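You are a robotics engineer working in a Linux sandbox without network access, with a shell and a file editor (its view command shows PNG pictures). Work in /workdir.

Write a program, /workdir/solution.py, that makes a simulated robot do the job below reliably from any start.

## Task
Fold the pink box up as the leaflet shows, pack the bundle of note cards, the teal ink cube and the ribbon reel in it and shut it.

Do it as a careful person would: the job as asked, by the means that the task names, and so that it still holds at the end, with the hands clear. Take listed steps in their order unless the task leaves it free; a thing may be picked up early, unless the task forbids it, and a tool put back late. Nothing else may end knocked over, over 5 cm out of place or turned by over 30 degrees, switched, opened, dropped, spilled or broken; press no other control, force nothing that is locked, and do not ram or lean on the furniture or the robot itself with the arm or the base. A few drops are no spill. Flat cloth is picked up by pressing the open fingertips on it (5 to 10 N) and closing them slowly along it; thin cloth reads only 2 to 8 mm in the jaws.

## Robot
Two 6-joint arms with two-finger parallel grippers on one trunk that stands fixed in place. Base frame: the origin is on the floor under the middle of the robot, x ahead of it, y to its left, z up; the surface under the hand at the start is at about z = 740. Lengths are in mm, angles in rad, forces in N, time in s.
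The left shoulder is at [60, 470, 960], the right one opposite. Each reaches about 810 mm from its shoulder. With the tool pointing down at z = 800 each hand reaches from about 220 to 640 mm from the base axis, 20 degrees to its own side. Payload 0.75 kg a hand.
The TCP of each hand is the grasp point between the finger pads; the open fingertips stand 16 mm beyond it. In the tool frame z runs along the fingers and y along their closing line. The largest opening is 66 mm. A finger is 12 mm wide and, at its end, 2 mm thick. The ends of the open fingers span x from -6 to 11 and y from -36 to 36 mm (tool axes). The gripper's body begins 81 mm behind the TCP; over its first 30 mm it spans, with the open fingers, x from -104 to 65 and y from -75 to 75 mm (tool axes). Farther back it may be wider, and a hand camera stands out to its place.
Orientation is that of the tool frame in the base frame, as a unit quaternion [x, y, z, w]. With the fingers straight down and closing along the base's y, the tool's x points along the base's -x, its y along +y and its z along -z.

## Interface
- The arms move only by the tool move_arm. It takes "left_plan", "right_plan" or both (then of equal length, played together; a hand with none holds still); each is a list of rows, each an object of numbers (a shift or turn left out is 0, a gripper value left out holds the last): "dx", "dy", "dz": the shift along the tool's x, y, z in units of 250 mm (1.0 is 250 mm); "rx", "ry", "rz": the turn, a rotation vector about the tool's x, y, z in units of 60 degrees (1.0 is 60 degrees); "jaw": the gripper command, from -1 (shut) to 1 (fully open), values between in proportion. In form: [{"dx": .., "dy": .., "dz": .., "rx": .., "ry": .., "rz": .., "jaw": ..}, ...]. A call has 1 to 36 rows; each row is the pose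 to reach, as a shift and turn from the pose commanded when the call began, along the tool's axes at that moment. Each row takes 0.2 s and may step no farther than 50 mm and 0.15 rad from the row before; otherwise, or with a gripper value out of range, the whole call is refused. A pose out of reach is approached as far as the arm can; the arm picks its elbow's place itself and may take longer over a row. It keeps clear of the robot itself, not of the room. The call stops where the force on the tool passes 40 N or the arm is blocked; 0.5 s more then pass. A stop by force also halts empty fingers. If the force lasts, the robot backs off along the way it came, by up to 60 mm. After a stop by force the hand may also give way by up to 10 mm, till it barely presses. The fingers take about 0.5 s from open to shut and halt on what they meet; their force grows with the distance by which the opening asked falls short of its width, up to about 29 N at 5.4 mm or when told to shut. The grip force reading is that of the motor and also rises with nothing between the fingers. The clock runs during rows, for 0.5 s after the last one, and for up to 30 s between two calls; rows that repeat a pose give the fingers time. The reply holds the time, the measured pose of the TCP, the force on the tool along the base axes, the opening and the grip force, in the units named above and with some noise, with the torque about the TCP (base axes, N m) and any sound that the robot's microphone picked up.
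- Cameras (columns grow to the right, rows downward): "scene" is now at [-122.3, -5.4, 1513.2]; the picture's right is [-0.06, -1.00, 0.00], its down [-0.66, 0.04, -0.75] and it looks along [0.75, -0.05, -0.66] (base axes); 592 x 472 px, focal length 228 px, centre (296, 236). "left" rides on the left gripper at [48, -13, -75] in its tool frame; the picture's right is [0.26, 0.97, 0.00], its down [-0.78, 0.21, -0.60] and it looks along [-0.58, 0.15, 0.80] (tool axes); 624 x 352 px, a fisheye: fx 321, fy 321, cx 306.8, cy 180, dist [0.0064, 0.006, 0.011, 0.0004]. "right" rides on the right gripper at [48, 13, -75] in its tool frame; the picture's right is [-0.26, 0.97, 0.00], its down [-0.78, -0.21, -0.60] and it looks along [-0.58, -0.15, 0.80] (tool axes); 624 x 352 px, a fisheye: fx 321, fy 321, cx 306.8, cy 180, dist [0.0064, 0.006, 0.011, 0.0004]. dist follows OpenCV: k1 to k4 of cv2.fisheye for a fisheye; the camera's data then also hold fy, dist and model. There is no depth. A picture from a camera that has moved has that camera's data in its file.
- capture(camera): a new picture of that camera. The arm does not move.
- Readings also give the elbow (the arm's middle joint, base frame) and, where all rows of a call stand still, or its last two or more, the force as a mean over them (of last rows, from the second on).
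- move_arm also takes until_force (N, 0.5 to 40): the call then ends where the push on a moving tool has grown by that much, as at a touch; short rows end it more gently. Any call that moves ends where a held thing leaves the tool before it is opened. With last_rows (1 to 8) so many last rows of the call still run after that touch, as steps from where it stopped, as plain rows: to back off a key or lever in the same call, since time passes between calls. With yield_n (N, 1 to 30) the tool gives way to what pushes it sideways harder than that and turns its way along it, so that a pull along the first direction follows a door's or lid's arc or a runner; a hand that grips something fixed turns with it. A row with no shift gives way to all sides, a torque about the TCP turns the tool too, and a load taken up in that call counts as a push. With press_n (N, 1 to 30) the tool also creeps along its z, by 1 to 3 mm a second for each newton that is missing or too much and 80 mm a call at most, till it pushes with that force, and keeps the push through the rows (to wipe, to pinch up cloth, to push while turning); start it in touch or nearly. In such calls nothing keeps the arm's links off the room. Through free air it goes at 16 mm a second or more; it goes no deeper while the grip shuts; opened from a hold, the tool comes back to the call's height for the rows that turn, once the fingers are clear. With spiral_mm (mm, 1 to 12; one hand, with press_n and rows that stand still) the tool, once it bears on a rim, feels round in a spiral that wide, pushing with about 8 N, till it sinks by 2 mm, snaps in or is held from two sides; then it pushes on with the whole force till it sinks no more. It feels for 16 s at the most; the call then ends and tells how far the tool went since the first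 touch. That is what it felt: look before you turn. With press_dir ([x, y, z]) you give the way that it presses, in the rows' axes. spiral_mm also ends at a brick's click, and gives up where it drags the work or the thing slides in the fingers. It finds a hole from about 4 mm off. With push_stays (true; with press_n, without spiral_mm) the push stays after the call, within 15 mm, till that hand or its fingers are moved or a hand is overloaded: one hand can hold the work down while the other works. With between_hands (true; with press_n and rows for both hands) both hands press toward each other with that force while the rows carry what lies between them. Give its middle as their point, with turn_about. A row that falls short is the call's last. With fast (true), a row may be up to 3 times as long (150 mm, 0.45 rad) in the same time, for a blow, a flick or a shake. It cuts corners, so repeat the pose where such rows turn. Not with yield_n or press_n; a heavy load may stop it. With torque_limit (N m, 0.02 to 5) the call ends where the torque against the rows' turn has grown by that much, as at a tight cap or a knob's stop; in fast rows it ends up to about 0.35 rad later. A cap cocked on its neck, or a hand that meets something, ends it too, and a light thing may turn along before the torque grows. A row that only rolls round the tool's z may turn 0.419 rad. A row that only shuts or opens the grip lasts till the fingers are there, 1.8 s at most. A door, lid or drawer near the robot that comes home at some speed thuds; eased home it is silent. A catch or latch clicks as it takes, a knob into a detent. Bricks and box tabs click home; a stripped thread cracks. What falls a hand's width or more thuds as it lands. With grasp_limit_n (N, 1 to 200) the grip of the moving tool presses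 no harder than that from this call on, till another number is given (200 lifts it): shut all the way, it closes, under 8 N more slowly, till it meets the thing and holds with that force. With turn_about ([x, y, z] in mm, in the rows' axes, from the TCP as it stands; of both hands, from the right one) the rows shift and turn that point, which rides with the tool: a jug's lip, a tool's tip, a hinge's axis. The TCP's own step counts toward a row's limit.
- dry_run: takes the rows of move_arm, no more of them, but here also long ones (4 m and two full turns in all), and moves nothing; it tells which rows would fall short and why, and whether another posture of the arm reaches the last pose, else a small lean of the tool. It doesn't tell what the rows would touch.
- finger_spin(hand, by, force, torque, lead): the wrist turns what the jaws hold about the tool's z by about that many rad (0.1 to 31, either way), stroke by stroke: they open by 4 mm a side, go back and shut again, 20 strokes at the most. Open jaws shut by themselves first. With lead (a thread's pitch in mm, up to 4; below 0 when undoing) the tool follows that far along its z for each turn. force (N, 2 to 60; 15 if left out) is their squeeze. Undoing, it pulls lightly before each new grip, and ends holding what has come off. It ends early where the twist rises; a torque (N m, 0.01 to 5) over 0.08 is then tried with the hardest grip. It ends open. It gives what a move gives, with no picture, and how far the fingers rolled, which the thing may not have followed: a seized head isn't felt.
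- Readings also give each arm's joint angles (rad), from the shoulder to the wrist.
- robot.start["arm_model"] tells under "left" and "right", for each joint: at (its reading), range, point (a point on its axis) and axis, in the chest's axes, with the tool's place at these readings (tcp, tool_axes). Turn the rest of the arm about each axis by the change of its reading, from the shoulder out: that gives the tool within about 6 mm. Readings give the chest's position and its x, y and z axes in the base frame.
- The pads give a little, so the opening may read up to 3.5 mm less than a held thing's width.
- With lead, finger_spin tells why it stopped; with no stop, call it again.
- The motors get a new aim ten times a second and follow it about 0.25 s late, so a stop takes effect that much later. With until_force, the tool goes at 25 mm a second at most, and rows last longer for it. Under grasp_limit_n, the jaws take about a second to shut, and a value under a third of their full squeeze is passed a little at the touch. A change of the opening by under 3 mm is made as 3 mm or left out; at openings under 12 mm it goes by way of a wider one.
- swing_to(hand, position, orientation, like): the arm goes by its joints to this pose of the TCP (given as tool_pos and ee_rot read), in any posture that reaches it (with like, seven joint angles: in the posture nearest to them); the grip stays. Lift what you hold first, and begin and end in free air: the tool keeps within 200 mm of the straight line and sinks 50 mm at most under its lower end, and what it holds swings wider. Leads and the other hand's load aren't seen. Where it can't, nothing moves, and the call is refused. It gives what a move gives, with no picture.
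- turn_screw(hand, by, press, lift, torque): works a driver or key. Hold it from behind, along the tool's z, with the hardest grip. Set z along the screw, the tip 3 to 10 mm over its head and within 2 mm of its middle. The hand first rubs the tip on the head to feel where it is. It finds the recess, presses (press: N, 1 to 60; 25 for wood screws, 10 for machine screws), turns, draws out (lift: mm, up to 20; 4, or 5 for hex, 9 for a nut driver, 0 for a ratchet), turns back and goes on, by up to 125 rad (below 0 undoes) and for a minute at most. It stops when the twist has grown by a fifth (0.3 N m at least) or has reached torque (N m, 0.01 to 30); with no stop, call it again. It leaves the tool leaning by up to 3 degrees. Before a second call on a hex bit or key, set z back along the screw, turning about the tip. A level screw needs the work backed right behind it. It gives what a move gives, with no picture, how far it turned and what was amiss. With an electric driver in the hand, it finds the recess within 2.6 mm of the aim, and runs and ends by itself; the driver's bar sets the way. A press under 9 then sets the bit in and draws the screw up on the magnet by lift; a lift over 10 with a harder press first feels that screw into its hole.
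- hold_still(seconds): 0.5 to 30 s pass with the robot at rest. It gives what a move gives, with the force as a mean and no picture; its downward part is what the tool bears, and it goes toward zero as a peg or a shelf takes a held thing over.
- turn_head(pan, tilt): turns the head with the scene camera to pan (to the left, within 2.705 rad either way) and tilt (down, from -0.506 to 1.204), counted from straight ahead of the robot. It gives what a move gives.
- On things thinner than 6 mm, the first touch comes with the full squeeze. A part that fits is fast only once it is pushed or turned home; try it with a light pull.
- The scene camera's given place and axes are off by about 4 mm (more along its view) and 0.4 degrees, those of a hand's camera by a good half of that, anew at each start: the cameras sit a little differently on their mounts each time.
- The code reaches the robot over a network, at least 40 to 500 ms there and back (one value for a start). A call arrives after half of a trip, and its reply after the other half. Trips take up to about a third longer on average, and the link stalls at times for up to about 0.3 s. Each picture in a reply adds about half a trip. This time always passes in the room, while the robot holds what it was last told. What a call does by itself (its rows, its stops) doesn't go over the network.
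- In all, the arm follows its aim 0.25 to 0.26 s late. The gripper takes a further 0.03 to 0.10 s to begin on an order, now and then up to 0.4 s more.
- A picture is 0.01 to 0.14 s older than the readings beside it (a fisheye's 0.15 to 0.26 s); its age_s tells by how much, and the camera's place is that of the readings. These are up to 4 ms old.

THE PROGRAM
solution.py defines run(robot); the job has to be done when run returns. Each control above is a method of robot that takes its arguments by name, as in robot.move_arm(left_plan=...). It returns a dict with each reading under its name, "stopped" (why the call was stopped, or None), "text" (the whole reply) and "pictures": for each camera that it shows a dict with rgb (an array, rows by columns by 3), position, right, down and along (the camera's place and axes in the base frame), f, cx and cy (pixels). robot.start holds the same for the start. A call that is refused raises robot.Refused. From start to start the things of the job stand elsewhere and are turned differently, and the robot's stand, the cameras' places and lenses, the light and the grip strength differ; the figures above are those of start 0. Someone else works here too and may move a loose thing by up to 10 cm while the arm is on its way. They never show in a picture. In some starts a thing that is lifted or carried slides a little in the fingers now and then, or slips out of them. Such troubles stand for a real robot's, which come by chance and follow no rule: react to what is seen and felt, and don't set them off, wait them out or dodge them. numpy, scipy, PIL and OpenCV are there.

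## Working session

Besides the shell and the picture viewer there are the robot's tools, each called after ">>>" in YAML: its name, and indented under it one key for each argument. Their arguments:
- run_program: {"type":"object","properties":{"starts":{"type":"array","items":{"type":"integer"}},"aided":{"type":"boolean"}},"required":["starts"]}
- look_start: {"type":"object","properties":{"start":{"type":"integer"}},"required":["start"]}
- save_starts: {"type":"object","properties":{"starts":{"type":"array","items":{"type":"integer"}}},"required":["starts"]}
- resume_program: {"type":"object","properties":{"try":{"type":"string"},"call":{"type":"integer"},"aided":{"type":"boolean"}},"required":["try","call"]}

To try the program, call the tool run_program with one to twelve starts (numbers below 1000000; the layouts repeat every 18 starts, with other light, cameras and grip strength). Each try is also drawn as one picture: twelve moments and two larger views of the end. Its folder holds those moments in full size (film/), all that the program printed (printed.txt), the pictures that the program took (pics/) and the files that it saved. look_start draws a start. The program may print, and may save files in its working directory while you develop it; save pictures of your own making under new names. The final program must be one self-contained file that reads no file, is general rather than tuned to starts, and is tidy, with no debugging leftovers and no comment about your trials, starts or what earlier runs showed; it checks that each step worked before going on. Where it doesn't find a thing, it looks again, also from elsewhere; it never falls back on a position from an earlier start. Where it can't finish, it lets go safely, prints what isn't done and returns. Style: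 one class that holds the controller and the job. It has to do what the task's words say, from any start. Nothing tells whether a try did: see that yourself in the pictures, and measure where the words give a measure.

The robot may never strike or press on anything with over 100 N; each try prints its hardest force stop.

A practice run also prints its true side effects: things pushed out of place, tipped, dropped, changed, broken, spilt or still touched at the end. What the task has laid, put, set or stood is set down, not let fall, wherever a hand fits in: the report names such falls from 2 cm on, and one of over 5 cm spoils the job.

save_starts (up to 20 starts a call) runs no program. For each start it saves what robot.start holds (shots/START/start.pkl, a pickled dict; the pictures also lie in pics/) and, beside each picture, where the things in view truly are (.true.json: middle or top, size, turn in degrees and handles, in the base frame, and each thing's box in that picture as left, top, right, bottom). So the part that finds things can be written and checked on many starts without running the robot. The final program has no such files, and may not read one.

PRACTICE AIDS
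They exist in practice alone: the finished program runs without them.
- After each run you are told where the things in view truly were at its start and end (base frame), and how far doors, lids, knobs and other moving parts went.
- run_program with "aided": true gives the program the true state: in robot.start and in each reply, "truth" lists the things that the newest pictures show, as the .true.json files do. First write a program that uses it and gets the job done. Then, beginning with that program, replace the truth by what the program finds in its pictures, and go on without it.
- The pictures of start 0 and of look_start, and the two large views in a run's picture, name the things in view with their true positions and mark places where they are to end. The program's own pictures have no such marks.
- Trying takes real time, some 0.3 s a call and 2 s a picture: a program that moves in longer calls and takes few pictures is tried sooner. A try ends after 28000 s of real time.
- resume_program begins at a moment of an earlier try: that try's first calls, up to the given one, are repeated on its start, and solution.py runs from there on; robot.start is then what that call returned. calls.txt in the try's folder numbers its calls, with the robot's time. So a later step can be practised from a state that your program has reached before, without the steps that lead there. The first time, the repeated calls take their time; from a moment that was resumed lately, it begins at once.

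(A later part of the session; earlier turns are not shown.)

```bash
cd /workdir; sed -n 1,420p dev/packer.py
```

```text
"""Folds the pink mailer box, packs the three goods in it and shuts it.

One filter holds the box's place, the angle of every crease and the errors of the arms and cameras. It is
kept up to date by matching the card's outline to pictures. The job is planned in the box's own frame: u runs
across the box (away from the robot), v towards its front wall, z up from the table. Lengths are in mm,
forces in N and the angles of creases and tools in degrees.
"""
import itertools
import re

import cv2
import numpy as np
from scipy.spatial.transform import Rotation as Rot

LEFT, RIGHT = HANDS = ('left', 'right')
OTHER = {LEFT: RIGHT, RIGHT: LEFT}
TABLE = 740.0
BOARD = 9.0
CARD = 3.0
WALL = 57.0
OPEN = 66.0
FREE = (0, 0, 0)
UP = np.array([0, 0, 1.])
REACH = 790.0
NEAREST = 310.0
TRIES = 5

# The arm's moving joints, and how far each one trails its command (rad).
JOINTS = [0, 1, 3, 4, 5, 6]
SAG = np.array([0, -3.3, -1.5, -7, -4, 0]) / 1e3            # per N m of weight
PLAY = np.array([2.8, 9.5, 4.5, 3.1, 3.2, 3.8]) / 1e3       # by friction
LOAD_PLAY = np.array([0, 1.65, 1.1, 0, 0, 0]) / 1e3         # more friction per N m
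GIVE = np.array([6, 3.8, 3, 28, 8, 28]) / 1e3               # per N m of push


def both(half):
    return half + [(-u, v) for u, v in half[::-1]]


# The flat blank. Each panel has a parent, the coordinate that is constant along its crease, the value of
# that coordinate, and an outline. su and sv are the signs of u and v on which a panel lies.
PANELS = {
    'floor': (None, 'v', 0, both([(91.5, 81.6), (91.5, -81.6)])),
    'front': ('floor', 'v', 81.6, both([(93, 134.8), (93, 81.6)])),
    'rim': ('front', 'v', 134.8, both([(90, 141.4), (90, 134.8)])),
    'inner': ('rim', 'v', 141.4, both([(33, 194), (35, 197), (66, 197), (68, 194), (85.5, 194), (89, 141.4)])),
    'back': ('floor', 'v', -81.6, both([(90, -81.6), (90, -134.8)])),
    'lid': ('back', 'v', -134.8, both([(87.5, -134.8), (87.5, -288.5)])),
    'flap': ('lid', 'v', -288.5, both([(82, -288.5), (71, -333)])),
    **{('side', su): ('floor', 'u', su * 91.5, [(su * u, v) for u, v in [
        (91.5, 79.5), (145, 79.5), (145, -79.5), (91.5, -79.5)]]) for su in (1, -1)},
    **{('wing', su): ('lid', 'u', su * 87.3, [(su * u, v) for u, v in [
        (87.3, -143), (98, -147), (108, -155), (120, -170), (132, -191), (132, -265), (87.3, -281)]])
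       for su in (1, -1)},
    **{('ear', su, sv): (('side', su), 'v', sv * 78.2, [(su * u, sv * v) for u, v in [
        (94.5, 78.2), (94.5, 139.5), (133, 139.5), (143, 118), (143, 78.2)]]) for su in (1, -1) for sv in (1, -1)},
}
CREASES = list(PANELS)[1:]

# The goods: width in the jaws, length, and place in the box.
CARDS, CUBE, REEL = 'bundle of note cards', 'teal ink cube', 'ribbon reel'
GOODS = {CARDS: (52, 80, (31, 10)), CUBE: (34, 34, (-35, 32)), REEL: (46, 46, (-32, -24))}
GOODS_HEIGHT = 16.0
MAT_COLOUR = (115, 160, 135)

# Layout of the filter's state, with the doubt in each quantity at the start.
BOX = slice(0, 3)
OFFSET = {LEFT: slice(3, 9), RIGHT: slice(15, 21)}
MOUNT = {LEFT: slice(9, 15), RIGHT: slice(21, 27), 'scene': slice(27, 33)}
ANGLES = slice(33, 33 + len(CREASES))
ARM_SPREAD = [.02, .02, .03, .05, .04, .05] + [2.5] * 3 + [.004] * 3
SPREAD = np.array([30, 30, .15] + ARM_SPREAD * 2 + [4, 4, 5] + [.007] * 3 + [.3] * len(CREASES))
SHAKE = np.array([.4] * 3 + [.002] * 3)

# Where the box stands (base x, y) while its sides are folded, and from the front wall on.
FIRST_PLACE = (411, -186)
SECOND_PLACE = (350, -82)


class Trouble(Exception):
    """A step did not go as it should."""


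def turn(axis, degrees):
    return Rot.from_euler(axis, degrees, degrees=True).as_matrix()


def spin(vector):
    return cv2.Rodrigues(np.asarray(vector, float))[0]


def log(rotation):
    return Rot.from_matrix(rotation).as_rotvec()


def cos_sin(degrees):
    return np.cos(np.radians(degrees)), np.sin(np.radians(degrees))


def tool(to_v=0, to_u=0, roll=0):
    """Fingers down, rolled about the upright, the tips then leant towards +v and +u."""
    return turn('x', to_v) @ turn('y', -to_u) @ turn('z', roll) @ np.diag([-1., 1, -1])


def spring_back(angle):
    """Where a crease comes to rest after it has been held at angle for some seconds."""
    return .62 * (angle - 6)


def project(cam, points):
    x, y, z = np.moveaxis((points - cam['position']) @ cam['axes'], -1, 0)
    if cam.get('model') != 'fisheye':
        scale = cam['f'] / np.maximum(z, 1)
        return np.stack([cam['cx'] + x * scale, cam['cy'] + y * scale], -1)
    radius = np.hypot(x, y) + 1e-9
    angle = np.minimum(np.arctan2(radius, z), 1.6)
    scale = angle * np.polyval([*cam['dist'][::-1], 1], angle ** 2) / radius
    return np.stack([cam['cx'] + cam['f'] * x * scale, cam['cy'] + cam['fy'] * y * scale], -1)


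def sample(image, pixels):
    x, y = np.moveaxis(pixels, -1, 0).astype(np.float32)
    return cv2.remap(image.astype(np.float32), x, y, cv2.INTER_LINEAR)


def level_grid(us, vs, height):
    return np.stack(np.meshgrid(us, vs, [height], indexing='ij'), -1)[:, :, 0]


def morph(mask, how, size):
    return cv2.morphologyEx(mask.astype(np.uint8), how, np.ones((size, size), np.uint8)) > 0


def along_outline(outline, spacing=5):
    """Points on a closed outline, with the outward normal at each."""
    corners = np.array(outline, float)
    sides = np.roll(corners, -1, 0) - corners
    sense = np.sign(np.sum(corners[:, 0] * sides[:, 1] - corners[:, 1] * sides[:, 0]))
    points, normals = [], []
    for corner, side in zip(corners, sides):
        length = np.linalg.norm(side)
        count = max(1, int(length / spacing))
        points += [corner + side * k / count for k in range(count)]
        normals += [sense * np.array([side[1], -side[0]]) / length * (k > 0) for k in range(count)]
    return np.pad(points, ((0, 0), (0, 1))), np.pad(normals, ((0, 0), (0, 1)))


OUTLINES = {name: along_outline(panel[3]) for name, panel in PANELS.items()}


def fold(angles):
    """Rotation and shift that take each panel from the flat blank to its place in the box frame."""
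    frames = {None: (np.eye(3), CARD / 2 * UP)}
    for name, (parent, across, place, _) in PANELS.items():
        angle = np.radians(angles.get(name, 0)) * np.sign(place)
        crease, axis = ((place, 0, 0), (0, -angle, 0)) if across == 'u' else ((0, place, 0), (angle, 0, 0))
        rotation, shift = frames[parent]
        own = rotation @ spin(axis)
        frames[name] = (own, shift + (rotation - own) @ crease)
    return frames


def on_panel(name, point, angles):
    """Where a point of the flat blank lies when it is folded."""
    rotation, shift = fold(angles)[name]
    return rotation @ point + shift


def faces(eye, angles):
    """For each panel the outline of the face that a camera sees, and its outward normals."""
    frames = fold(angles)
    for name, (points, normals) in OUTLINES.items():
        rotation, shift = frames[name]
        points = points @ rotation.T + shift
        towards = rotation[:, 2] * np.sign((eye['position'] - points[0]) @ rotation[:, 2])
        yield points + towards * CARD / 2, normals @ rotation.T


def silhouette(eye, angles, shape):
    mask = np.zeros(shape, np.uint8)
    for face, _ in faces(eye, angles):
        cv2.fillPoly(mask, [np.round(project(eye, face) * 8).astype(np.int32)], 1, shift=3)
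    return mask.astype(np.float32)


def inside(middle):
    return abs(middle[0]) < 72 and abs(middle[1]) < 65


def top_of(name, heading, step):
    """How bright, teal and yellow a thing and the ground round it look from above."""
    width, length, _ = GOODS[name]
    span = np.arange(-(length * .6 + 8), length * .6 + 8.1, step)
    along, across, _ = np.moveaxis(level_grid(span - span.mean(), span - span.mean(), 0) @ turn('z', heading), -1, 0)
    radius = np.hypot(along, across)
    body = (np.abs(along) < length / 2) & (np.abs(across) < width / 2)
    layers = {CARDS: (.85 * body, 0 * body, 0 * body), CUBE: (0 * body, body, 0 * body),
              REEL: ((7 < radius) & (radius < 23), 0 * body, (7 < radius) & (radius < 17))}[name]
    return cv2.GaussianBlur(np.dstack(layers).astype(np.float32), (0, 0), 1.5)


class Packer:
    """The controller and the job."""

    def __init__(self, robot):
        self.robot = robot
        self.reading = robot.start
        self.arm = {}
        for hand in HANDS:
            model = robot.start['arm_model'][hand]
            chest = np.array(robot.start['chest position'])
            arm = {key: np.array(model[key])[JOINTS] for key in ('at', 'range', 'point', 'axis')}
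            arm['axis'] /= np.linalg.norm(arm['axis'], axis=1, keepdims=True)
            arm['point'] += chest
            arm['tcp'] = model['tcp'] + chest
            arm['tool'] = Rot.from_matrix(np.array(model['tool_axes']).T).as_matrix()
            self.arm[hand] = arm
        self.state = np.zeros(len(SPREAD))
        self.cover = np.diag(SPREAD ** 2)
        self.unsure = set()                                      # creases that have been worked since the last look
        self.command = {hand: (self.read_pose(hand)[0] + 2.5 * UP, tool()) for hand in HANDS}
        self.aim = {hand: self.joints(hand) for hand in HANDS}   # the motor angles that the command is meant to give
        self.lead = {hand: np.zeros((2, 6)) for hand in HANDS}   # learnt lag of each joint, going back and forth
        self.push = {hand: np.zeros(3) for hand in HANDS}
        self.gap = {hand: OPEN for hand in HANDS}
        self.squeeze = {hand: 0 for hand in HANDS}
        self.finger = {hand: 0 for hand in HANDS}                # the working finger: -1, 1, or 0 for between them
        self.clicks = 0
        self.first_place = FIRST_PLACE

    # ------------------------------------------------------------------ kinematics

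    def chain(self, hand, q):
        """Place and axes of the tool, and a point and the direction of each joint's axis."""
        arm = self.arm[hand]
        rotation, shift, points, axes = np.eye(3), np.zeros(3), [], []
        for point, axis, angle in zip(arm['point'], arm['axis'], q - arm['at']):
            points.append(rotation @ point + shift)
            axes.append(rotation @ axis)
            step = spin(axes[-1] * angle)
            rotation, shift = step @ rotation, step @ (shift - points[-1]) + points[-1]
        return rotation @ arm['tcp'] + shift, rotation @ arm['tool'], np.array(points), np.array(axes)

    def solve(self, hand, place, rotation, q):
        """Joint angles near q for a pose of the tool, or None where it is out of reach."""
        for _ in range(60):
            now, axes_now, points, axes = self.chain(hand, q)
            error = np.r_[place - now, 200 * log(rotation @ axes_now.T)]
            if np.linalg.norm(error) < .05:
                break
            slope = np.vstack([np.cross(axes, now - points).T, 200 * axes.T])
            step = np.linalg.solve(slope.T @ slope + 25 * np.eye(6), slope.T @ error)
            q = np.clip(q + step * min(1, .3 / np.abs(step).max()), *self.arm[hand]['range'].T)
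        return q if np.linalg.norm(error) < 1 else None

    def read_pose(self, hand):
        return np.array(self.reading[hand + '_tool_pos']), Rot.from_quat(self.reading[hand + '_ee_rot']).as_matrix()

    def opening(self, hand):
        return self.reading[hand + '_finger_gap']

    def joints(self, hand):
        """The joint angles that the motors read."""
        q = np.array(self.reading[hand + '_joint angles'])[JOINTS]
        exact = self.solve(hand, *self.read_pose(hand), q)
        return q if exact is None else exact

    def box_frame(self, state=None):
        x, y, yaw = (self.state if state is None else state)[BOX]
        return np.array([x, y, TABLE]), spin(yaw * UP)

    def from_base(self, point, axes=np.eye(3)):
        """A pose given as base x, y and height over the table, in the box frame."""
        origin, box = self.box_frame()
        return (point + TABLE * UP - origin) @ box, box.T @ axes

    def tip_offset(self, hand, gap):
        """The working point: between the fingertips, or the inner edge of one of them."""
        return np.array([3, self.finger[hand] * max(gap, 0) / 2, 16])

    def tip_pose(self, hand, q, gap, state=None):
        """Working point and axes of the tool in the box frame, for motor angles q."""
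        state = self.state if state is None else state
        place, rotation = self.chain(hand, q + state[OFFSET[hand]])[:2]
        origin, box = self.box_frame(state)
        return (place + rotation @ self.tip_offset(hand, gap) - origin) @ box, box.T @ rotation

    def tip(self, hand):
        return self.tip_pose(hand, self.joints(hand), self.opening(hand))[0]

    def clearance(self, hand, state=None):
        """Height of the lowest corner of the fingertips over the table."""
        gap = self.opening(hand)
        tip, axes = self.tip_pose(hand, self.joints(hand), gap, state)
        middle = tip - axes[:, 1] * self.finger[hand] * gap / 2
        return middle[2] - 5 * abs(axes[2, 0]) - (gap / 2 + 1.7) * abs(axes[2, 1])

    def motor_angles(self, hand, tip, rotation, gap, near):
        origin, box = self.box_frame()
        place = origin + box @ (tip - rotation @ self.tip_offset(hand, gap))
        offset = self.state[OFFSET[hand]]
        q = self.solve(hand, place, box @ rotation, near + offset)
        return None if q is None else q - offset

    def posture(self, hand, tip, axes, gap=OPEN):
        """Motor angles for a pose with the wrist unflipped and room to spare, or None."""
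        for roll in (0, -2, 2):
            near = np.array([self.aim[hand][0], .6, 1, 0, 1.5, roll])
            q = self.motor_angles(hand, np.array(tip, float), axes, gap, near)
            if q is not None and q[1] < 1.17 and q[2] > .25 and abs(q[3]) < 1.5 and q[4] > 0:
                return q
        return None

    def stretch(self, hand, spot, axes, heights=(-10, 110)):
        """The axes, leant further away from the shoulder where a spot is out of reach without that."""
        for extra in range(0, 21, 3):
            leant = turn('x', -extra if hand == LEFT else extra) @ axes
            if all(self.posture(hand, (*spot, z), leant) is not None for z in heights):
                return leant
        raise Trouble(f'the {hand} hand cannot reach {np.round(spot)}')

    def room(self, hand, poses):
        """How near to the end of its range (rad) the wrist comes along poses; negative if they are out of reach."""
        q, least = self.posture(hand, *poses[0], CARD), np.inf
        for tip, axes in poses:
            q = None if q is None else self.motor_angles(hand, tip, axes, CARD, q)
            if q is None:
                return -1
            least = min(least, np.abs(self.arm[hand]['range'][-1] - q[-1]).min())
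        return least

    def overdrive(self, hand, q, going, tip_push):
        """The pose to command so that the soft joints get to q and give the push asked."""
        place, _, points, axes = self.chain(hand, q)
        masses = ((.8, (points[1] + points[2]) / 2, 1), (.5, (points[2] + points[4]) / 2, 2),
                  (.9, .6 * points[4] + .4 * place, 5))

        def torque(point, force):
            return (np.cross(point - points, force) * axes).sum(1) / 1e3

        weight = sum(torque(point, -9.81 * mass * UP) * (np.arange(6) <= last) for mass, point, last in masses)
        work = torque(place, self.box_frame()[1] @ tip_push)
        back, forth = self.lead[hand]
        return self.chain(hand, q + GIVE * work + SAG * weight + going * (PLAY + LOAD_PLAY * np.abs(weight - work))
                          + back + (forth - back) * (going + 1) / 2)[:2]

    # ------------------------------------------------------------------ motion

    def move(self, step=20, dwell=1, **routes):
        """Runs routes of (tip, axes, gap, push) in the box frame; what is None or left out stays as it is."""
        stations = {hand: [] for hand in routes}
        last = {hand: (*self.tip_pose(hand, self.aim[hand], self.gap[hand]), self.gap[hand], self.push[hand])
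                for hand in routes}
        for legs in zip(*routes.values()):
            ends = {hand: [old if new is None else np.array(new, float)
                           for old, new in zip(last[hand], [*leg, None, None, None])]
                    for hand, leg in zip(routes, legs)}
            count = int(np.ceil(max(max(np.linalg.norm(end[0] - last[hand][0]) / step,
                                        np.linalg.norm(log(last[hand][1].T @ end[1])) / .11,
                                        np.linalg.norm(end[3] - last[hand][3]) / 4, 1)
                                    for hand, end in ends.items())))
            for hand, (tip, axes, gap, push) in ends.items():
                tip0, axes0, gap0, push0 = last[hand]
                stations[hand] += [(tip0 + (tip - tip0) * t, axes0 @ spin(log(axes0.T @ axes) * t),
                                    gap0 + (gap - gap0) * t, push0 + (push - push0) * t)
                                   for t in np.arange(1, count + 1) / count]
            last = ends
        plans, aims, going = {}, {}, {}
        for hand, route in stations.items():
            plans[hand], going[hand] = [], np.zeros(6)
            q = self.aim[hand] if self.push[hand].any() else self.joints(hand)
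            for tip, axes, gap, push in route + route[-1:] * dwell:
                before, q = q, self.motor_angles(hand, tip, axes, gap, q)
                if q is None:
                    raise Trouble(f'the {hand} hand cannot reach {tip.round()}')
                going[hand] = np.clip(going[hand] + (q - before) / .002, -1, 1)
                plans[hand].append((*self.overdrive(hand, q, going[hand], push), gap))
            plans[hand].append((*self.overdrive(hand, q, going[hand] * push.any(), push), gap))
            aims[hand] = q
        for hand in routes:
            self.aim[hand], self.gap[hand], self.push[hand] = aims[hand], last[hand][2], last[hand][3]
        self.play(plans)
        for hand in routes:
            if not self.push[hand].any():
                lag = np.clip(aims[hand] - self.joints(hand), -.01, .01) * (np.abs(going[hand]) > .9)
                self.lead[hand] += lag * np.array([.3 - .15 * going[hand], .3 + .15 * going[hand]])

    def row(self, hand, place, axes, gap):
        place0, axes0 = self.command[hand]
        jaw = -1 if self.squeeze[hand] else np.clip(2 * gap / OPEN - 1, -1, 1)
        values = np.r_[(place - place0) @ axes0 / 250, log(axes0.T @ axes) / np.radians(60), jaw]
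        return dict(zip(('dx', 'dy', 'dz', 'rx', 'ry', 'rz', 'jaw'), values.tolist()))

    def play(self, plans):
        """Sends commanded poses as rows, splitting steps that would be too long."""
        rows = {hand: [self.command[hand]] for hand in plans}
        sources = []
        for index, poses in enumerate(zip(*plans.values())):
            steps = [(rows[hand][-1], place - rows[hand][-1][0], log(rows[hand][-1][1].T @ axes), gap)
                     for hand, (place, axes, gap) in zip(plans, poses)]
            count = 1 + int(max(max(np.linalg.norm(shift) / 48, np.linalg.norm(twist) / .145)
                                for _, shift, twist, _ in steps))
            sources += [index] * count
            for hand, (row, shift, twist, gap) in zip(plans, steps):
                rows[hand] += [(row[0] + shift * t, row[1] @ spin(twist * t), gap)
                               for t in np.arange(1, count + 1) / count]
        for first in range(0, len(sources), 36):
            parts = {hand: rows[hand][first + 1:first + 37] for hand in plans}
            self.reading = self.robot.move_arm(
                **{hand + '_plan': [self.row(hand, *pose) for pose in part] for hand, part in parts.items()},
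                grasp_limit_n=max(self.squeeze[hand] for hand in plans) or 200)
            self.command.update({hand: part[-1][:2] for hand, part in parts.items()})
            self.clicks += self.reading['text'].count('click')
            why = self.reading['stopped'] or ''
            if why or 'out of reach' in self.reading['text']:
                # A stop takes the command of both hands back to where they are.
                rest = {hand: plans.get(hand) or [(*self.command[hand], self.gap[hand])] * (sources[-1] + 1)
                        for hand in (HANDS if why else plans)}
                self.command.update({hand: self.read_pose(hand) for hand in rest})
                row = re.search(r'row (\d+) \((\w+) hand', why)
```

```bash
cd /workdir; sed -n 420,830p dev/packer.py
```

```text
                row = re.search(r'row (\d+) \((\w+) hand', why)
                if 'left the tool' in why and row and not self.squeeze[row[2]]:
                    return self.play({hand: plan[sources[first + int(row[1]) - 1]:] for hand, plan in rest.items()})
                for hand in rest:
                    self.aim[hand], self.push[hand] = self.joints(hand), np.zeros(3)
                raise Trouble(why or 'a pose was out of reach')

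    def go(self, hand, *legs, **how):
        self.move(**{hand: legs}, **how)

    def shove(self, hand, *legs, step=5):
        """Goes leg by leg, and gives up where the hand is held back."""
        for leg in legs:
            self.go(hand, leg, step=step)
            if np.linalg.norm(self.tip(hand) - leg[0]) > 10:
                raise Trouble(f'the {hand} hand is held back')

    def press(self, hand, force):
        self.go(hand, (None, None, None, force))

    def wait(self, seconds):
        self.reading = self.robot.hold_still(seconds=seconds)

    def grip(self, hand, gap, squeeze=0):
        """Sets the opening at once, or shuts the fingers with a limited force."""
        self.gap[hand], self.squeeze[hand] = gap, squeeze
        self.play({hand: [(*self.command[hand], gap)] * 2})

    def check_grip(self, hand, what, least=1):
        if self.opening(hand) < least:
            raise Trouble(f'the {what} is not in the {hand} hand')

    def outer(self, hand, axes, way):
        """Makes the finger that lies towards way the working one."""
        self.finger[hand] = 1 if axes[:, 1] @ way > 0 else -1

    def rise(self, hand, height):
        u, v, z = self.tip(hand)
        self.go(hand, ((u, v, z), None, None, FREE), ((u, v, max(z, height)),))

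    def travel(self, hand, tip, axes, gap=None, over=80):
        """Goes to a pose through the free air, turning the wrist the way that its range allows."""
        gap = self.gap[hand] if gap is None else gap
        end = self.posture(hand, (*tip[:2], max(tip[2], over)), axes, gap)
        if end is None:
            raise Trouble(f'the {hand} hand cannot reach {np.round(tip)}')
        if self.tip(hand)[2] < over - 5:
            self.rise(hand, over)
        start, legs = self.joints(hand), []
        for t in np.linspace(0, 1, 2 + int(np.abs(end - start).max() / .1))[1:]:
            point, turned = self.tip_pose(hand, start + (end - start) * t, gap)
            legs.append(((*point[:2], max(point[2], over)), turned, gap))
        self.go(hand, *legs, (tip, axes), step=35, dwell=2)

    def over_lid(self):
        return self.place('flap', (0, -333))[2] + 25

    def park(self, hand):
        """Takes a hand out of the other one's way and out of the head camera's view."""
        self.finger[hand] = 0
        tip, axes = self.from_base((300, 400, 210) if hand == LEFT else (360, -480, 220), tool(0, 0, -60))
        if np.linalg.norm(self.tip(hand) - tip) > 25:
            self.travel(hand, tip, axes, over=110 if hand == LEFT else max(110, self.over_lid()))

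    def feel(self, hand, u, v, height, force=5):
        """Feels down for a surface at about that height; returns the height of the tip on it."""
        self.go(hand, ((u, v, height + 10), None, None, FREE))
        aim = height + self.tip(hand)[2] - self.clearance(hand) - 2
        for _ in range(8):
            self.go(hand, ((u, v, aim), None, None, -force * UP), step=3)
            if self.tip(hand)[2] > aim + 1:
                return self.tip(hand)[2]
            aim = self.tip(hand)[2] - 3
        raise Trouble(f'the {hand} hand felt no surface')

    def land(self, hand, u, v, height=0, force=5):
        """Feels down for a surface of known height, which refines the arm's model too."""
        self.feel(hand, u, v, height, force)
        miss = self.clearance(hand) - height
        slope = np.array([(self.clearance(hand, self.state + nudge) - height - miss) / nudge.sum()
                          for nudge in np.diag(SPREAD / 100)])
        doubt = slope @ self.cover @ slope + .7 ** 2
        if miss ** 2 < 16 * doubt:
            gain = self.cover @ slope / doubt
            self.state, self.cover = self.state - gain * miss, self.cover - np.outer(gain, slope @ self.cover)
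        return self.tip(hand)[2]

    # ------------------------------------------------------------------ sight

    def angles(self, state=None):
        return dict(zip(CREASES, (self.state if state is None else state)[ANGLES]))

    def angle(self, crease):
        return self.angles()[crease]

    def place(self, panel, point):
        return on_panel(panel, (*point, 0), self.angles())

    def assume(self, crease, angle, spread=8):
        index = ANGLES.start + CREASES.index(crease)
        self.cover[index] = self.cover[:, index] = 0
        self.state[index], self.cover[index, index] = angle, spread ** 2

    def loosen(self, spread, *creases):
        for crease in creases:
            self.assume(crease, self.angle(crease), spread)

    def expect(self, crease, angle):
        """Notes where a crease should come to rest; the next look tries other angles as well."""
        self.assume(crease, angle)
        self.unsure.add(crease)

    def picture(self, name):
        """A new picture with its camera. 'clear' marks where it shows the card or the mat under it."""
        shot = self.robot.capture(camera=name)['pictures'][name]
        red, green, blue = cv2.split(cv2.GaussianBlur(shot['rgb'].astype(np.float32), (0, 0), .7))
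        light, rose = red + green + blue + 1, red + blue - 2 * green
        dark = (light < .4 * np.percentile(light, 80)) & (np.abs(rose) < 20)
        pink, mat = (rose > .06 * light) & ~dark, (rose < -.045 * light) & (green > red) & ~dark
        clear = morph(pink | mat, cv2.MORPH_CLOSE, 11) & ~morph(morph(dark, cv2.MORPH_OPEN, 7), cv2.MORPH_DILATE, 7)
        return dict(shot, name=name, position=np.array(shot['position']), q=name in HANDS and self.joints(name),
                    axes=np.array([shot[key] for key in ('right', 'down', 'along')]).T,
                    rose=rose, dark=dark, pink=pink, mat=mat, clear=clear, vote=pink.astype(np.float32) - mat)

    def eye(self, cam, state=None, shake=np.zeros(6)):
        """The camera where the estimated joint offsets and mount put it, in the box frame."""
        state = self.state if state is None else state
        name = cam['name']
        mount = state[MOUNT[name]] + shake
        position, axes, frame = cam['position'], cam['axes'], cam['axes']
        if name in HANDS:
            read, read_axes = self.chain(name, cam['q'])[:2]
            place, frame = self.chain(name, cam['q'] + state[OFFSET[name]])[:2]
            position, axes = place + frame @ read_axes.T @ (position - read), frame @ read_axes.T @ axes
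        origin, box = self.box_frame(state)
        return dict(cam, position=(position + frame @ mount[:3] - origin) @ box, axes=box.T @ axes @ spin(mount[3:]))

    def search(self, cam):
        """Finds the box's rough place anywhere on the table, by its silhouette."""
        step, half, best = 5, 75, (-np.inf, None)
        span = np.arange(-2 * half, 2 * half + 1) * step
        swing = 60 if self.state[BOX].any() else 180
        for yaw in self.state[2] + np.radians(np.arange(-swing, swing, 4)):
            state = np.r_[FIRST_PLACE, yaw, self.state[BOX.stop:]]
            eye = self.eye(cam, state)
            u, v, z = eye['position']
            plumb = dict(position=eye['position'], axes=tool(0, 0, -90), f=z / step, cx=half + v / step, cy=half + u / step)
            votes = cv2.matchTemplate(sample(cam['vote'], project(eye, level_grid(span, span, 0))),
                                      silhouette(plumb, self.angles(), (2 * half + 1,) * 2), cv2.TM_CCORR)
            if votes.max() > best[0]:
                shift = (np.array(np.unravel_index(votes.argmax(), votes.shape)) - half) * step
                best = votes.max(), np.r_[FIRST_PLACE + spin(yaw * UP)[:2, :2] @ shift, yaw]
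        self.state[BOX] = best[1]
        self.cover[BOX] = self.cover[:, BOX] = 0
        self.cover[BOX, BOX] = np.diag(SPREAD[BOX] ** 2)

    def scan(self, cams):
        """Sets the unsure creases to the angles whose silhouette suits the pictures best."""
        if not self.unsure:
            return
        creases, angles, eyes = list(self.unsure), self.angles(), [self.eye(cam) for cam in cams]
        expected = np.array([angles[crease] for crease in creases])

        def merit(trial):
            drawn = {**angles, **dict(zip(creases, trial))}
            area = sum((silhouette(eye, drawn, eye['vote'].shape) * eye['vote']).sum()
                       * (np.linalg.norm(eye['position']) / eye['f']) ** 2 for eye in eyes)
            return area - 4 * np.abs(trial - expected).sum() - 400 * (trial != expected).any()

        choices = np.linspace(0, 100, min(26, int(300 ** (1 / len(creases)))))
        trials = [expected, *map(np.array, itertools.product(choices, repeat=len(creases)))]
        for crease, angle in zip(creases, max(trials, key=merit)):
            self.assume(crease, angle)

    def fit(self, cam, least=15):
        """Matches the card's outline to a picture and updates the filter; False if they do not agree."""
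        size = len(self.state)
        prior = np.r_[self.state, np.zeros(6)]
        known = np.diag(np.r_[np.zeros(size), SHAKE ** -2.])
        known[:size, :size] = np.linalg.inv(self.cover)
        nudges = np.diag(np.r_[SPREAD, SHAKE] / 100)

        def view(x):
            return self.eye(cam, x[:size], x[size:]), self.angles(x)

        def outline(x, outward=0):
            eye, angles = view(x)
            return project(eye, np.vstack([face + outward * out for face, out in faces(eye, angles)]))

        x = prior
        for radius in (25, 15, 10, 6, 4, 4) if cam['name'] in HANDS else (8, 6, 4, 3, 3):
            pixels = outline(x)
            across = (np.roll(pixels, -1, 0) - pixels) @ [[0, 1], [-1, 0]]
            outward = np.sign((across * (outline(x, 1) - pixels)).sum(1))
            across *= (outward / (np.linalg.norm(across, axis=1) + 1e-9))[:, None]
            beside = pixels[:, None] + across[:, None] * np.array([[-3.], [3]])
            drawn = sample(silhouette(*view(x), cam['pink'].shape), beside)
            due = (drawn[:, 0] > .9) & (drawn[:, 1] < .1) & (sample(cam['clear'], beside).min(1) > .9)
            steps = np.arange(-radius - 3, radius + 3.1, .5)
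            lines = pixels[:, None] + across[:, None] * steps[:, None]
            rose, pink, clear = (sample(cam[key], lines) for key in ('rose', 'pink', 'clear'))
            drop = (rose[:, 4:-8] - rose[:, 8:-4]).clip(0)
            score = drop * (pink[:, :-12] > .9) * (pink[:, 12:] < .1) * (clear[:, 12:] > .9)
            weight = drop ** 2 * (np.abs(np.arange(score.shape[1]) - score.argmax(1)[:, None]) <= 3)
            found = pixels + across * (weight @ steps[6:-6] / (weight.sum(1) + 1e-9))[:, None]
            seen = due & (score.max(1) > 15)
            slope = np.array([((outline(x + d) - pixels) * across).sum(1)[seen] / d.sum() for d in nudges]).T
            for _ in range(4):
                miss = ((outline(x) - found) * across).sum(1)[seen]
                trust = .5 / (1 + (miss / (radius / 6)) ** 2)
                total = known + slope.T @ (slope * trust[:, None])
                x = x - np.linalg.solve(total, slope.T @ (trust * miss) + known @ (x - prior))
        matched = (np.abs(miss) < 1.5).sum()
        self.shown = (pixels, found, due, seen, matched)  #D
        if matched < max(least, .6 * due.sum()):
            return False
        self.state, self.cover = x[:size], np.linalg.inv(total)[:size, :size]
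        return True

    def look(self, *hands):
        """Brings the filter up to date from the head's camera and from those of the hands named."""
        cams = [self.picture(name) for name in ('scene', *hands)]
        self.cover[BOX, BOX] += np.diag([3, 3, .02]) ** 2
        self.scan(cams)
        if not self.fit(cams[0]):
            raise Trouble('the box is not as it should be')
        for cam in cams[1:]:
            self.fit(cam)
        self.unsure.clear()

    def lookouts(self, hand):
        """Pictures of the table: from the head, then from a hand that goes along over it."""
        yield self.picture('scene')
        for y, x in itertools.product((-300, -150, 0) if hand == RIGHT else (250, 100, -50), (350, 480)):
            pose = self.from_base((x, y, 260), tool(-20 if hand == LEFT else 20, 20))
            if self.posture(hand, *pose) is not None:
                self.travel(hand, *pose, OPEN, over=250)
                yield self.picture(hand)

    def survey(self):
        """Clears the view and finds the box afresh."""
        for hand in HANDS:
            self.park(hand)
        before = self.state.copy(), self.cover.copy()
        for cam in self.lookouts(RIGHT):
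            for _ in range(2):
                self.scan([cam])
                self.search(cam)
                self.scan([cam])
                if self.fit(cam, least=100):
                    return self.park(RIGHT)
            self.state, self.cover = before[0].copy(), before[1].copy()
        raise Trouble('the box is not to be seen')

    def spot(self, name, cam, near=None):
        """The middle and heading of one of the goods in a picture, or None."""
        step = 2 if near is None else 1
        middle, half = (self.from_base((430, 50, 0))[0], 400) if near is None else (near, 130)
        us, vs = (centre + np.arange(-half, half + 1, step) for centre in middle[:2])
        ground = np.median(cam['rgb'][cam['mat']], 0) if cam['mat'].sum() > 500 else MAT_COLOUR
        points = level_grid(us, vs, BOARD + GOODS_HEIGHT)
        red, green, blue = cv2.split(sample(cam['rgb'] / ground * MAT_COLOUR, project(self.eye(cam), points)))
        shine = np.minimum(red, green)
        around = cv2.medianBlur(np.where(shine < 80, 125, shine).clip(0, 255).astype(np.uint8), 140 // step + 1)
        hues = np.dstack([(shine / around - 1.2) / .2,
                          ((np.minimum(green, blue) - red) / (green + 30) - .2) / .25,
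                          ((np.minimum(red, green) - blue) / (green + 30) - .28) / .2]).clip(0, 1).astype(np.float32)
        hues[np.linalg.norm(points - self.from_base(self.arm[LEFT]['point'][0] * (1, 1, 0))[0], axis=2) > REACH] = 0
        best = (.35, None)
        for heading in {CARDS: range(-90, 90, 4), CUBE: range(-45, 45, 5), REEL: [0]}[name]:
            top = top_of(name, heading, step)
            match = 1 - cv2.matchTemplate(hues, top, cv2.TM_SQDIFF) / (top ** 2).sum()
            if match.max() > best[0]:
                row, column = np.array(np.unravel_index(match.argmax(), match.shape)) + (len(top) - 1) / 2
                best = match.max(), (np.array([us[0] + row * step, vs[0] + column * step]), heading)
        self.info = best[0]  #D
        return best[1]

    def free_to(self):
        """How far to the left (base y) the mat is bare ahead of the box's first place."""
        cam = self.picture('scene')
        ys = np.arange(-60, 100, 2)
        ground = self.from_base(level_grid(FIRST_PLACE[0] + np.arange(-90, 91, 2), ys, BOARD))[0]
        taken = sample(~(cam['pink'] | cam['mat'] | cam['dark']), project(self.eye(cam), ground)) > .5
        return ys[morph(taken, cv2.MORPH_OPEN, 11).any(0)].min(initial=ys[-1])

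    # ------------------------------------------------------------------ placing the box

    def calibrate(self):
        """Shows the blank to both hands' cameras from several postures, which reveals the arms' errors."""
        views = {RIGHT: [((0, -200, 130), tool(0, 0, -90)), ((0, -280, 70), tool(-20)), ((60, -100, 70), tool()),
                         ((0, -150, 130), tool(0, 0, 90)), ((-90, 100, 70), tool(20, 0, 90)),
                         ((60, 100, 90), tool(20, 0, -90))],
                 LEFT: [((0, 150, 130), tool(-25, 8, -75)), ((-70, 240, 70), tool(8)),
                        ((0, 160, 130), tool(-14, 5, 90)), ((-20, 30, 70), tool(-35, 14, 75)),
                        ((-20, 70, 70), tool(-30, 12))]}
        self.settle(self.first_place)
        for hand, poses in views.items():
            for tip, axes in poses:
                if self.posture(hand, tip, axes) is not None:
                    self.travel(hand, tip, axes, OPEN, over=60)
                    self.look(hand)
            self.park(hand)

    def find(self):
        self.survey()
        self.first_place = FIRST_PLACE[0], min(FIRST_PLACE[1], self.free_to() - 215)

    def settle(self, place, slack=11):
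        """Brings the box to a place on the table, square to the robot."""
        for _ in range(4):
            if np.linalg.norm(self.state[:2] - place) < slack and abs(self.state[2]) < slack / 170:
                return
            for hand in HANDS:
                self.park(hand)
            if self.angle(('side', -1)) < 60:
                self.drag(place)
            elif self.angle('inner') < 60:
                self.slide(place, RIGHT, (-93, -10, 26), tool(0, 3, -90), CARD)
            else:
                self.slide(place, LEFT, (0, 78, 35), tool(0, 22), 9)
            self.state[BOX] = *place, 0
            self.cover[BOX, BOX] += np.diag([8, 8, .04]) ** 2
            self.survey()
        raise Trouble('the box does not go to its place')

    def purchase(self, hand, v, place):
        """A spot on the blank, with the tool's axes, at which a hand can press both here and at place."""
        origin, box = self.box_frame()
        for u, lean in itertools.product((0, 55, -55), (1, .6, 1.3) if hand == LEFT else (0, -.6, -1)):
            axes = box.T @ tool(-27 * lean, 15 * abs(lean), -65 if hand == LEFT else -90)
            ends = (u, v), self.from_base((*np.add(place, (u, v)), 0))[0][:2]
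            if (np.linalg.norm((origin + box @ (u, v, 0))[:2]) > NEAREST and
                    all(self.posture(hand, (*end, z), axes) is not None for end in ends for z in (-15, 120))):
                return (u, v), axes
        raise Trouble(f'the {hand} hand cannot reach the blank')

    def drag(self, place):
        """Slides the flat blank under the fingertips of both hands."""
        spots, routes = {}, {}
        for hand, v in ((LEFT, 160), (RIGHT, -200)):
            spots[hand], axes = self.purchase(hand, v, place)
            self.travel(hand, (*spots[hand], 110), axes, OPEN, over=110)
            self.look(hand)
        for hand, spot in spots.items():
            self.go(hand, ((*spot, 60), None, 0))
            height = self.land(hand, *spot, CARD)
            end = self.from_base((*np.add(place, spot), height))[0]
            way = end - (*spot, height)
            routes[hand] = [(None, None, None, -7 * UP),
                            (end, None, None, 3 * way / (np.linalg.norm(way) + 2) - 7 * UP)]
        self.move(**routes, step=8)
        for hand in HANDS:
            self.rise(hand, 110)

    def slide(self, place, hand, tip, axes, width):
        """Slides the box by one of its walls."""
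        self.take_wall(hand, tip, axes, width)
        self.go(hand, self.from_base(np.add(tip, (*place, 0)), axes), step=10, dwell=2)
        self.grip(hand, 24)
        self.rise(hand, 80)

    def take_wall(self, hand, tip, axes, width):
        self.finger[hand] = 0
        self.travel(hand, (*tip[:2], 80), axes, 36)
        self.look(hand)
        self.shove(hand, (tip,), step=10)
        self.grip(hand, width, 10 + width)
        self.check_grip(hand, 'wall', width / 3)

    def hold(self, hand, u, v, axes, force=17):
        """Keeps the box in place with shut fingers pressed on it."""
        self.park(OTHER[hand])
        self.finger[hand] = 0
        self.travel(hand, (u, v, 80), self.stretch(hand, (u, v), axes), 0)
        self.look()
        self.go(hand, ((u, v, self.land(hand, u, v, CARD)), None, None, -force * UP))

    # ------------------------------------------------------------------ folding

    def stroke(self, hand, edge, inward, lever, axes, course):
        """Pushes a fingertip against a flat panel's edge and takes it up; course has rows of angle, depth and push."""
        holder, inward, start = OTHER[hand], np.array([*inward, 0.]), np.array([*edge, 0.])
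        angles, depths, forces = np.array(course, float).T

        def leg(angle):
            c, s = cos_sin(angle)
            radius = lever - np.interp(angle, angles, depths)
            push = np.interp(angle, angles, forces) * inward + min(lever * s / 4 - 1, 1) * UP
            return start + (lever - radius * c) * inward + radius * s * UP, None, None, push

        self.go(hand, (start - 12 * inward + 25 * UP, axes), step=10)
        start[2] = self.land(hand, *(start - 9 * inward)[:2], force=3)
        self.press(holder, min(0, 4 - forces[0]) * inward - 22 * UP)
        self.go(hand, (start + depths[0] * inward, None, None, 3 * inward - 3 * UP), step=3)
        self.press(hand, forces[0] * inward - 2 * UP)
        first = np.degrees(2 / lever)
        for part in ((first,), (2 * first,), np.linspace(3 * first, angles[-1], 12)):
            self.go(hand, *map(leg, part), step=3 if lever < 100 or angles[-1] < 50 else 7)
        self.wait(3)
        self.press(holder, -17 * UP)
        self.go(hand, (start - 12 * inward + self.tip(hand)[2] * UP, None, None, FREE), step=10)

    def lift(self, hand, crease, edge, inward, lever, ways, enough):
        """Lifts a flat panel off the table, stroke by stroke, till it stands at enough.

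        ways holds the tool's axes and the course for a panel that lies flat, and for one with a gap under its edge.
        """
        self.outer(hand, ways[0][0], (*np.negative(inward), 0))
        self.travel(hand, (*np.subtract(edge, np.multiply(inward, 12)), 60), ways[0][0], OPEN)
        for _ in range(7):
```

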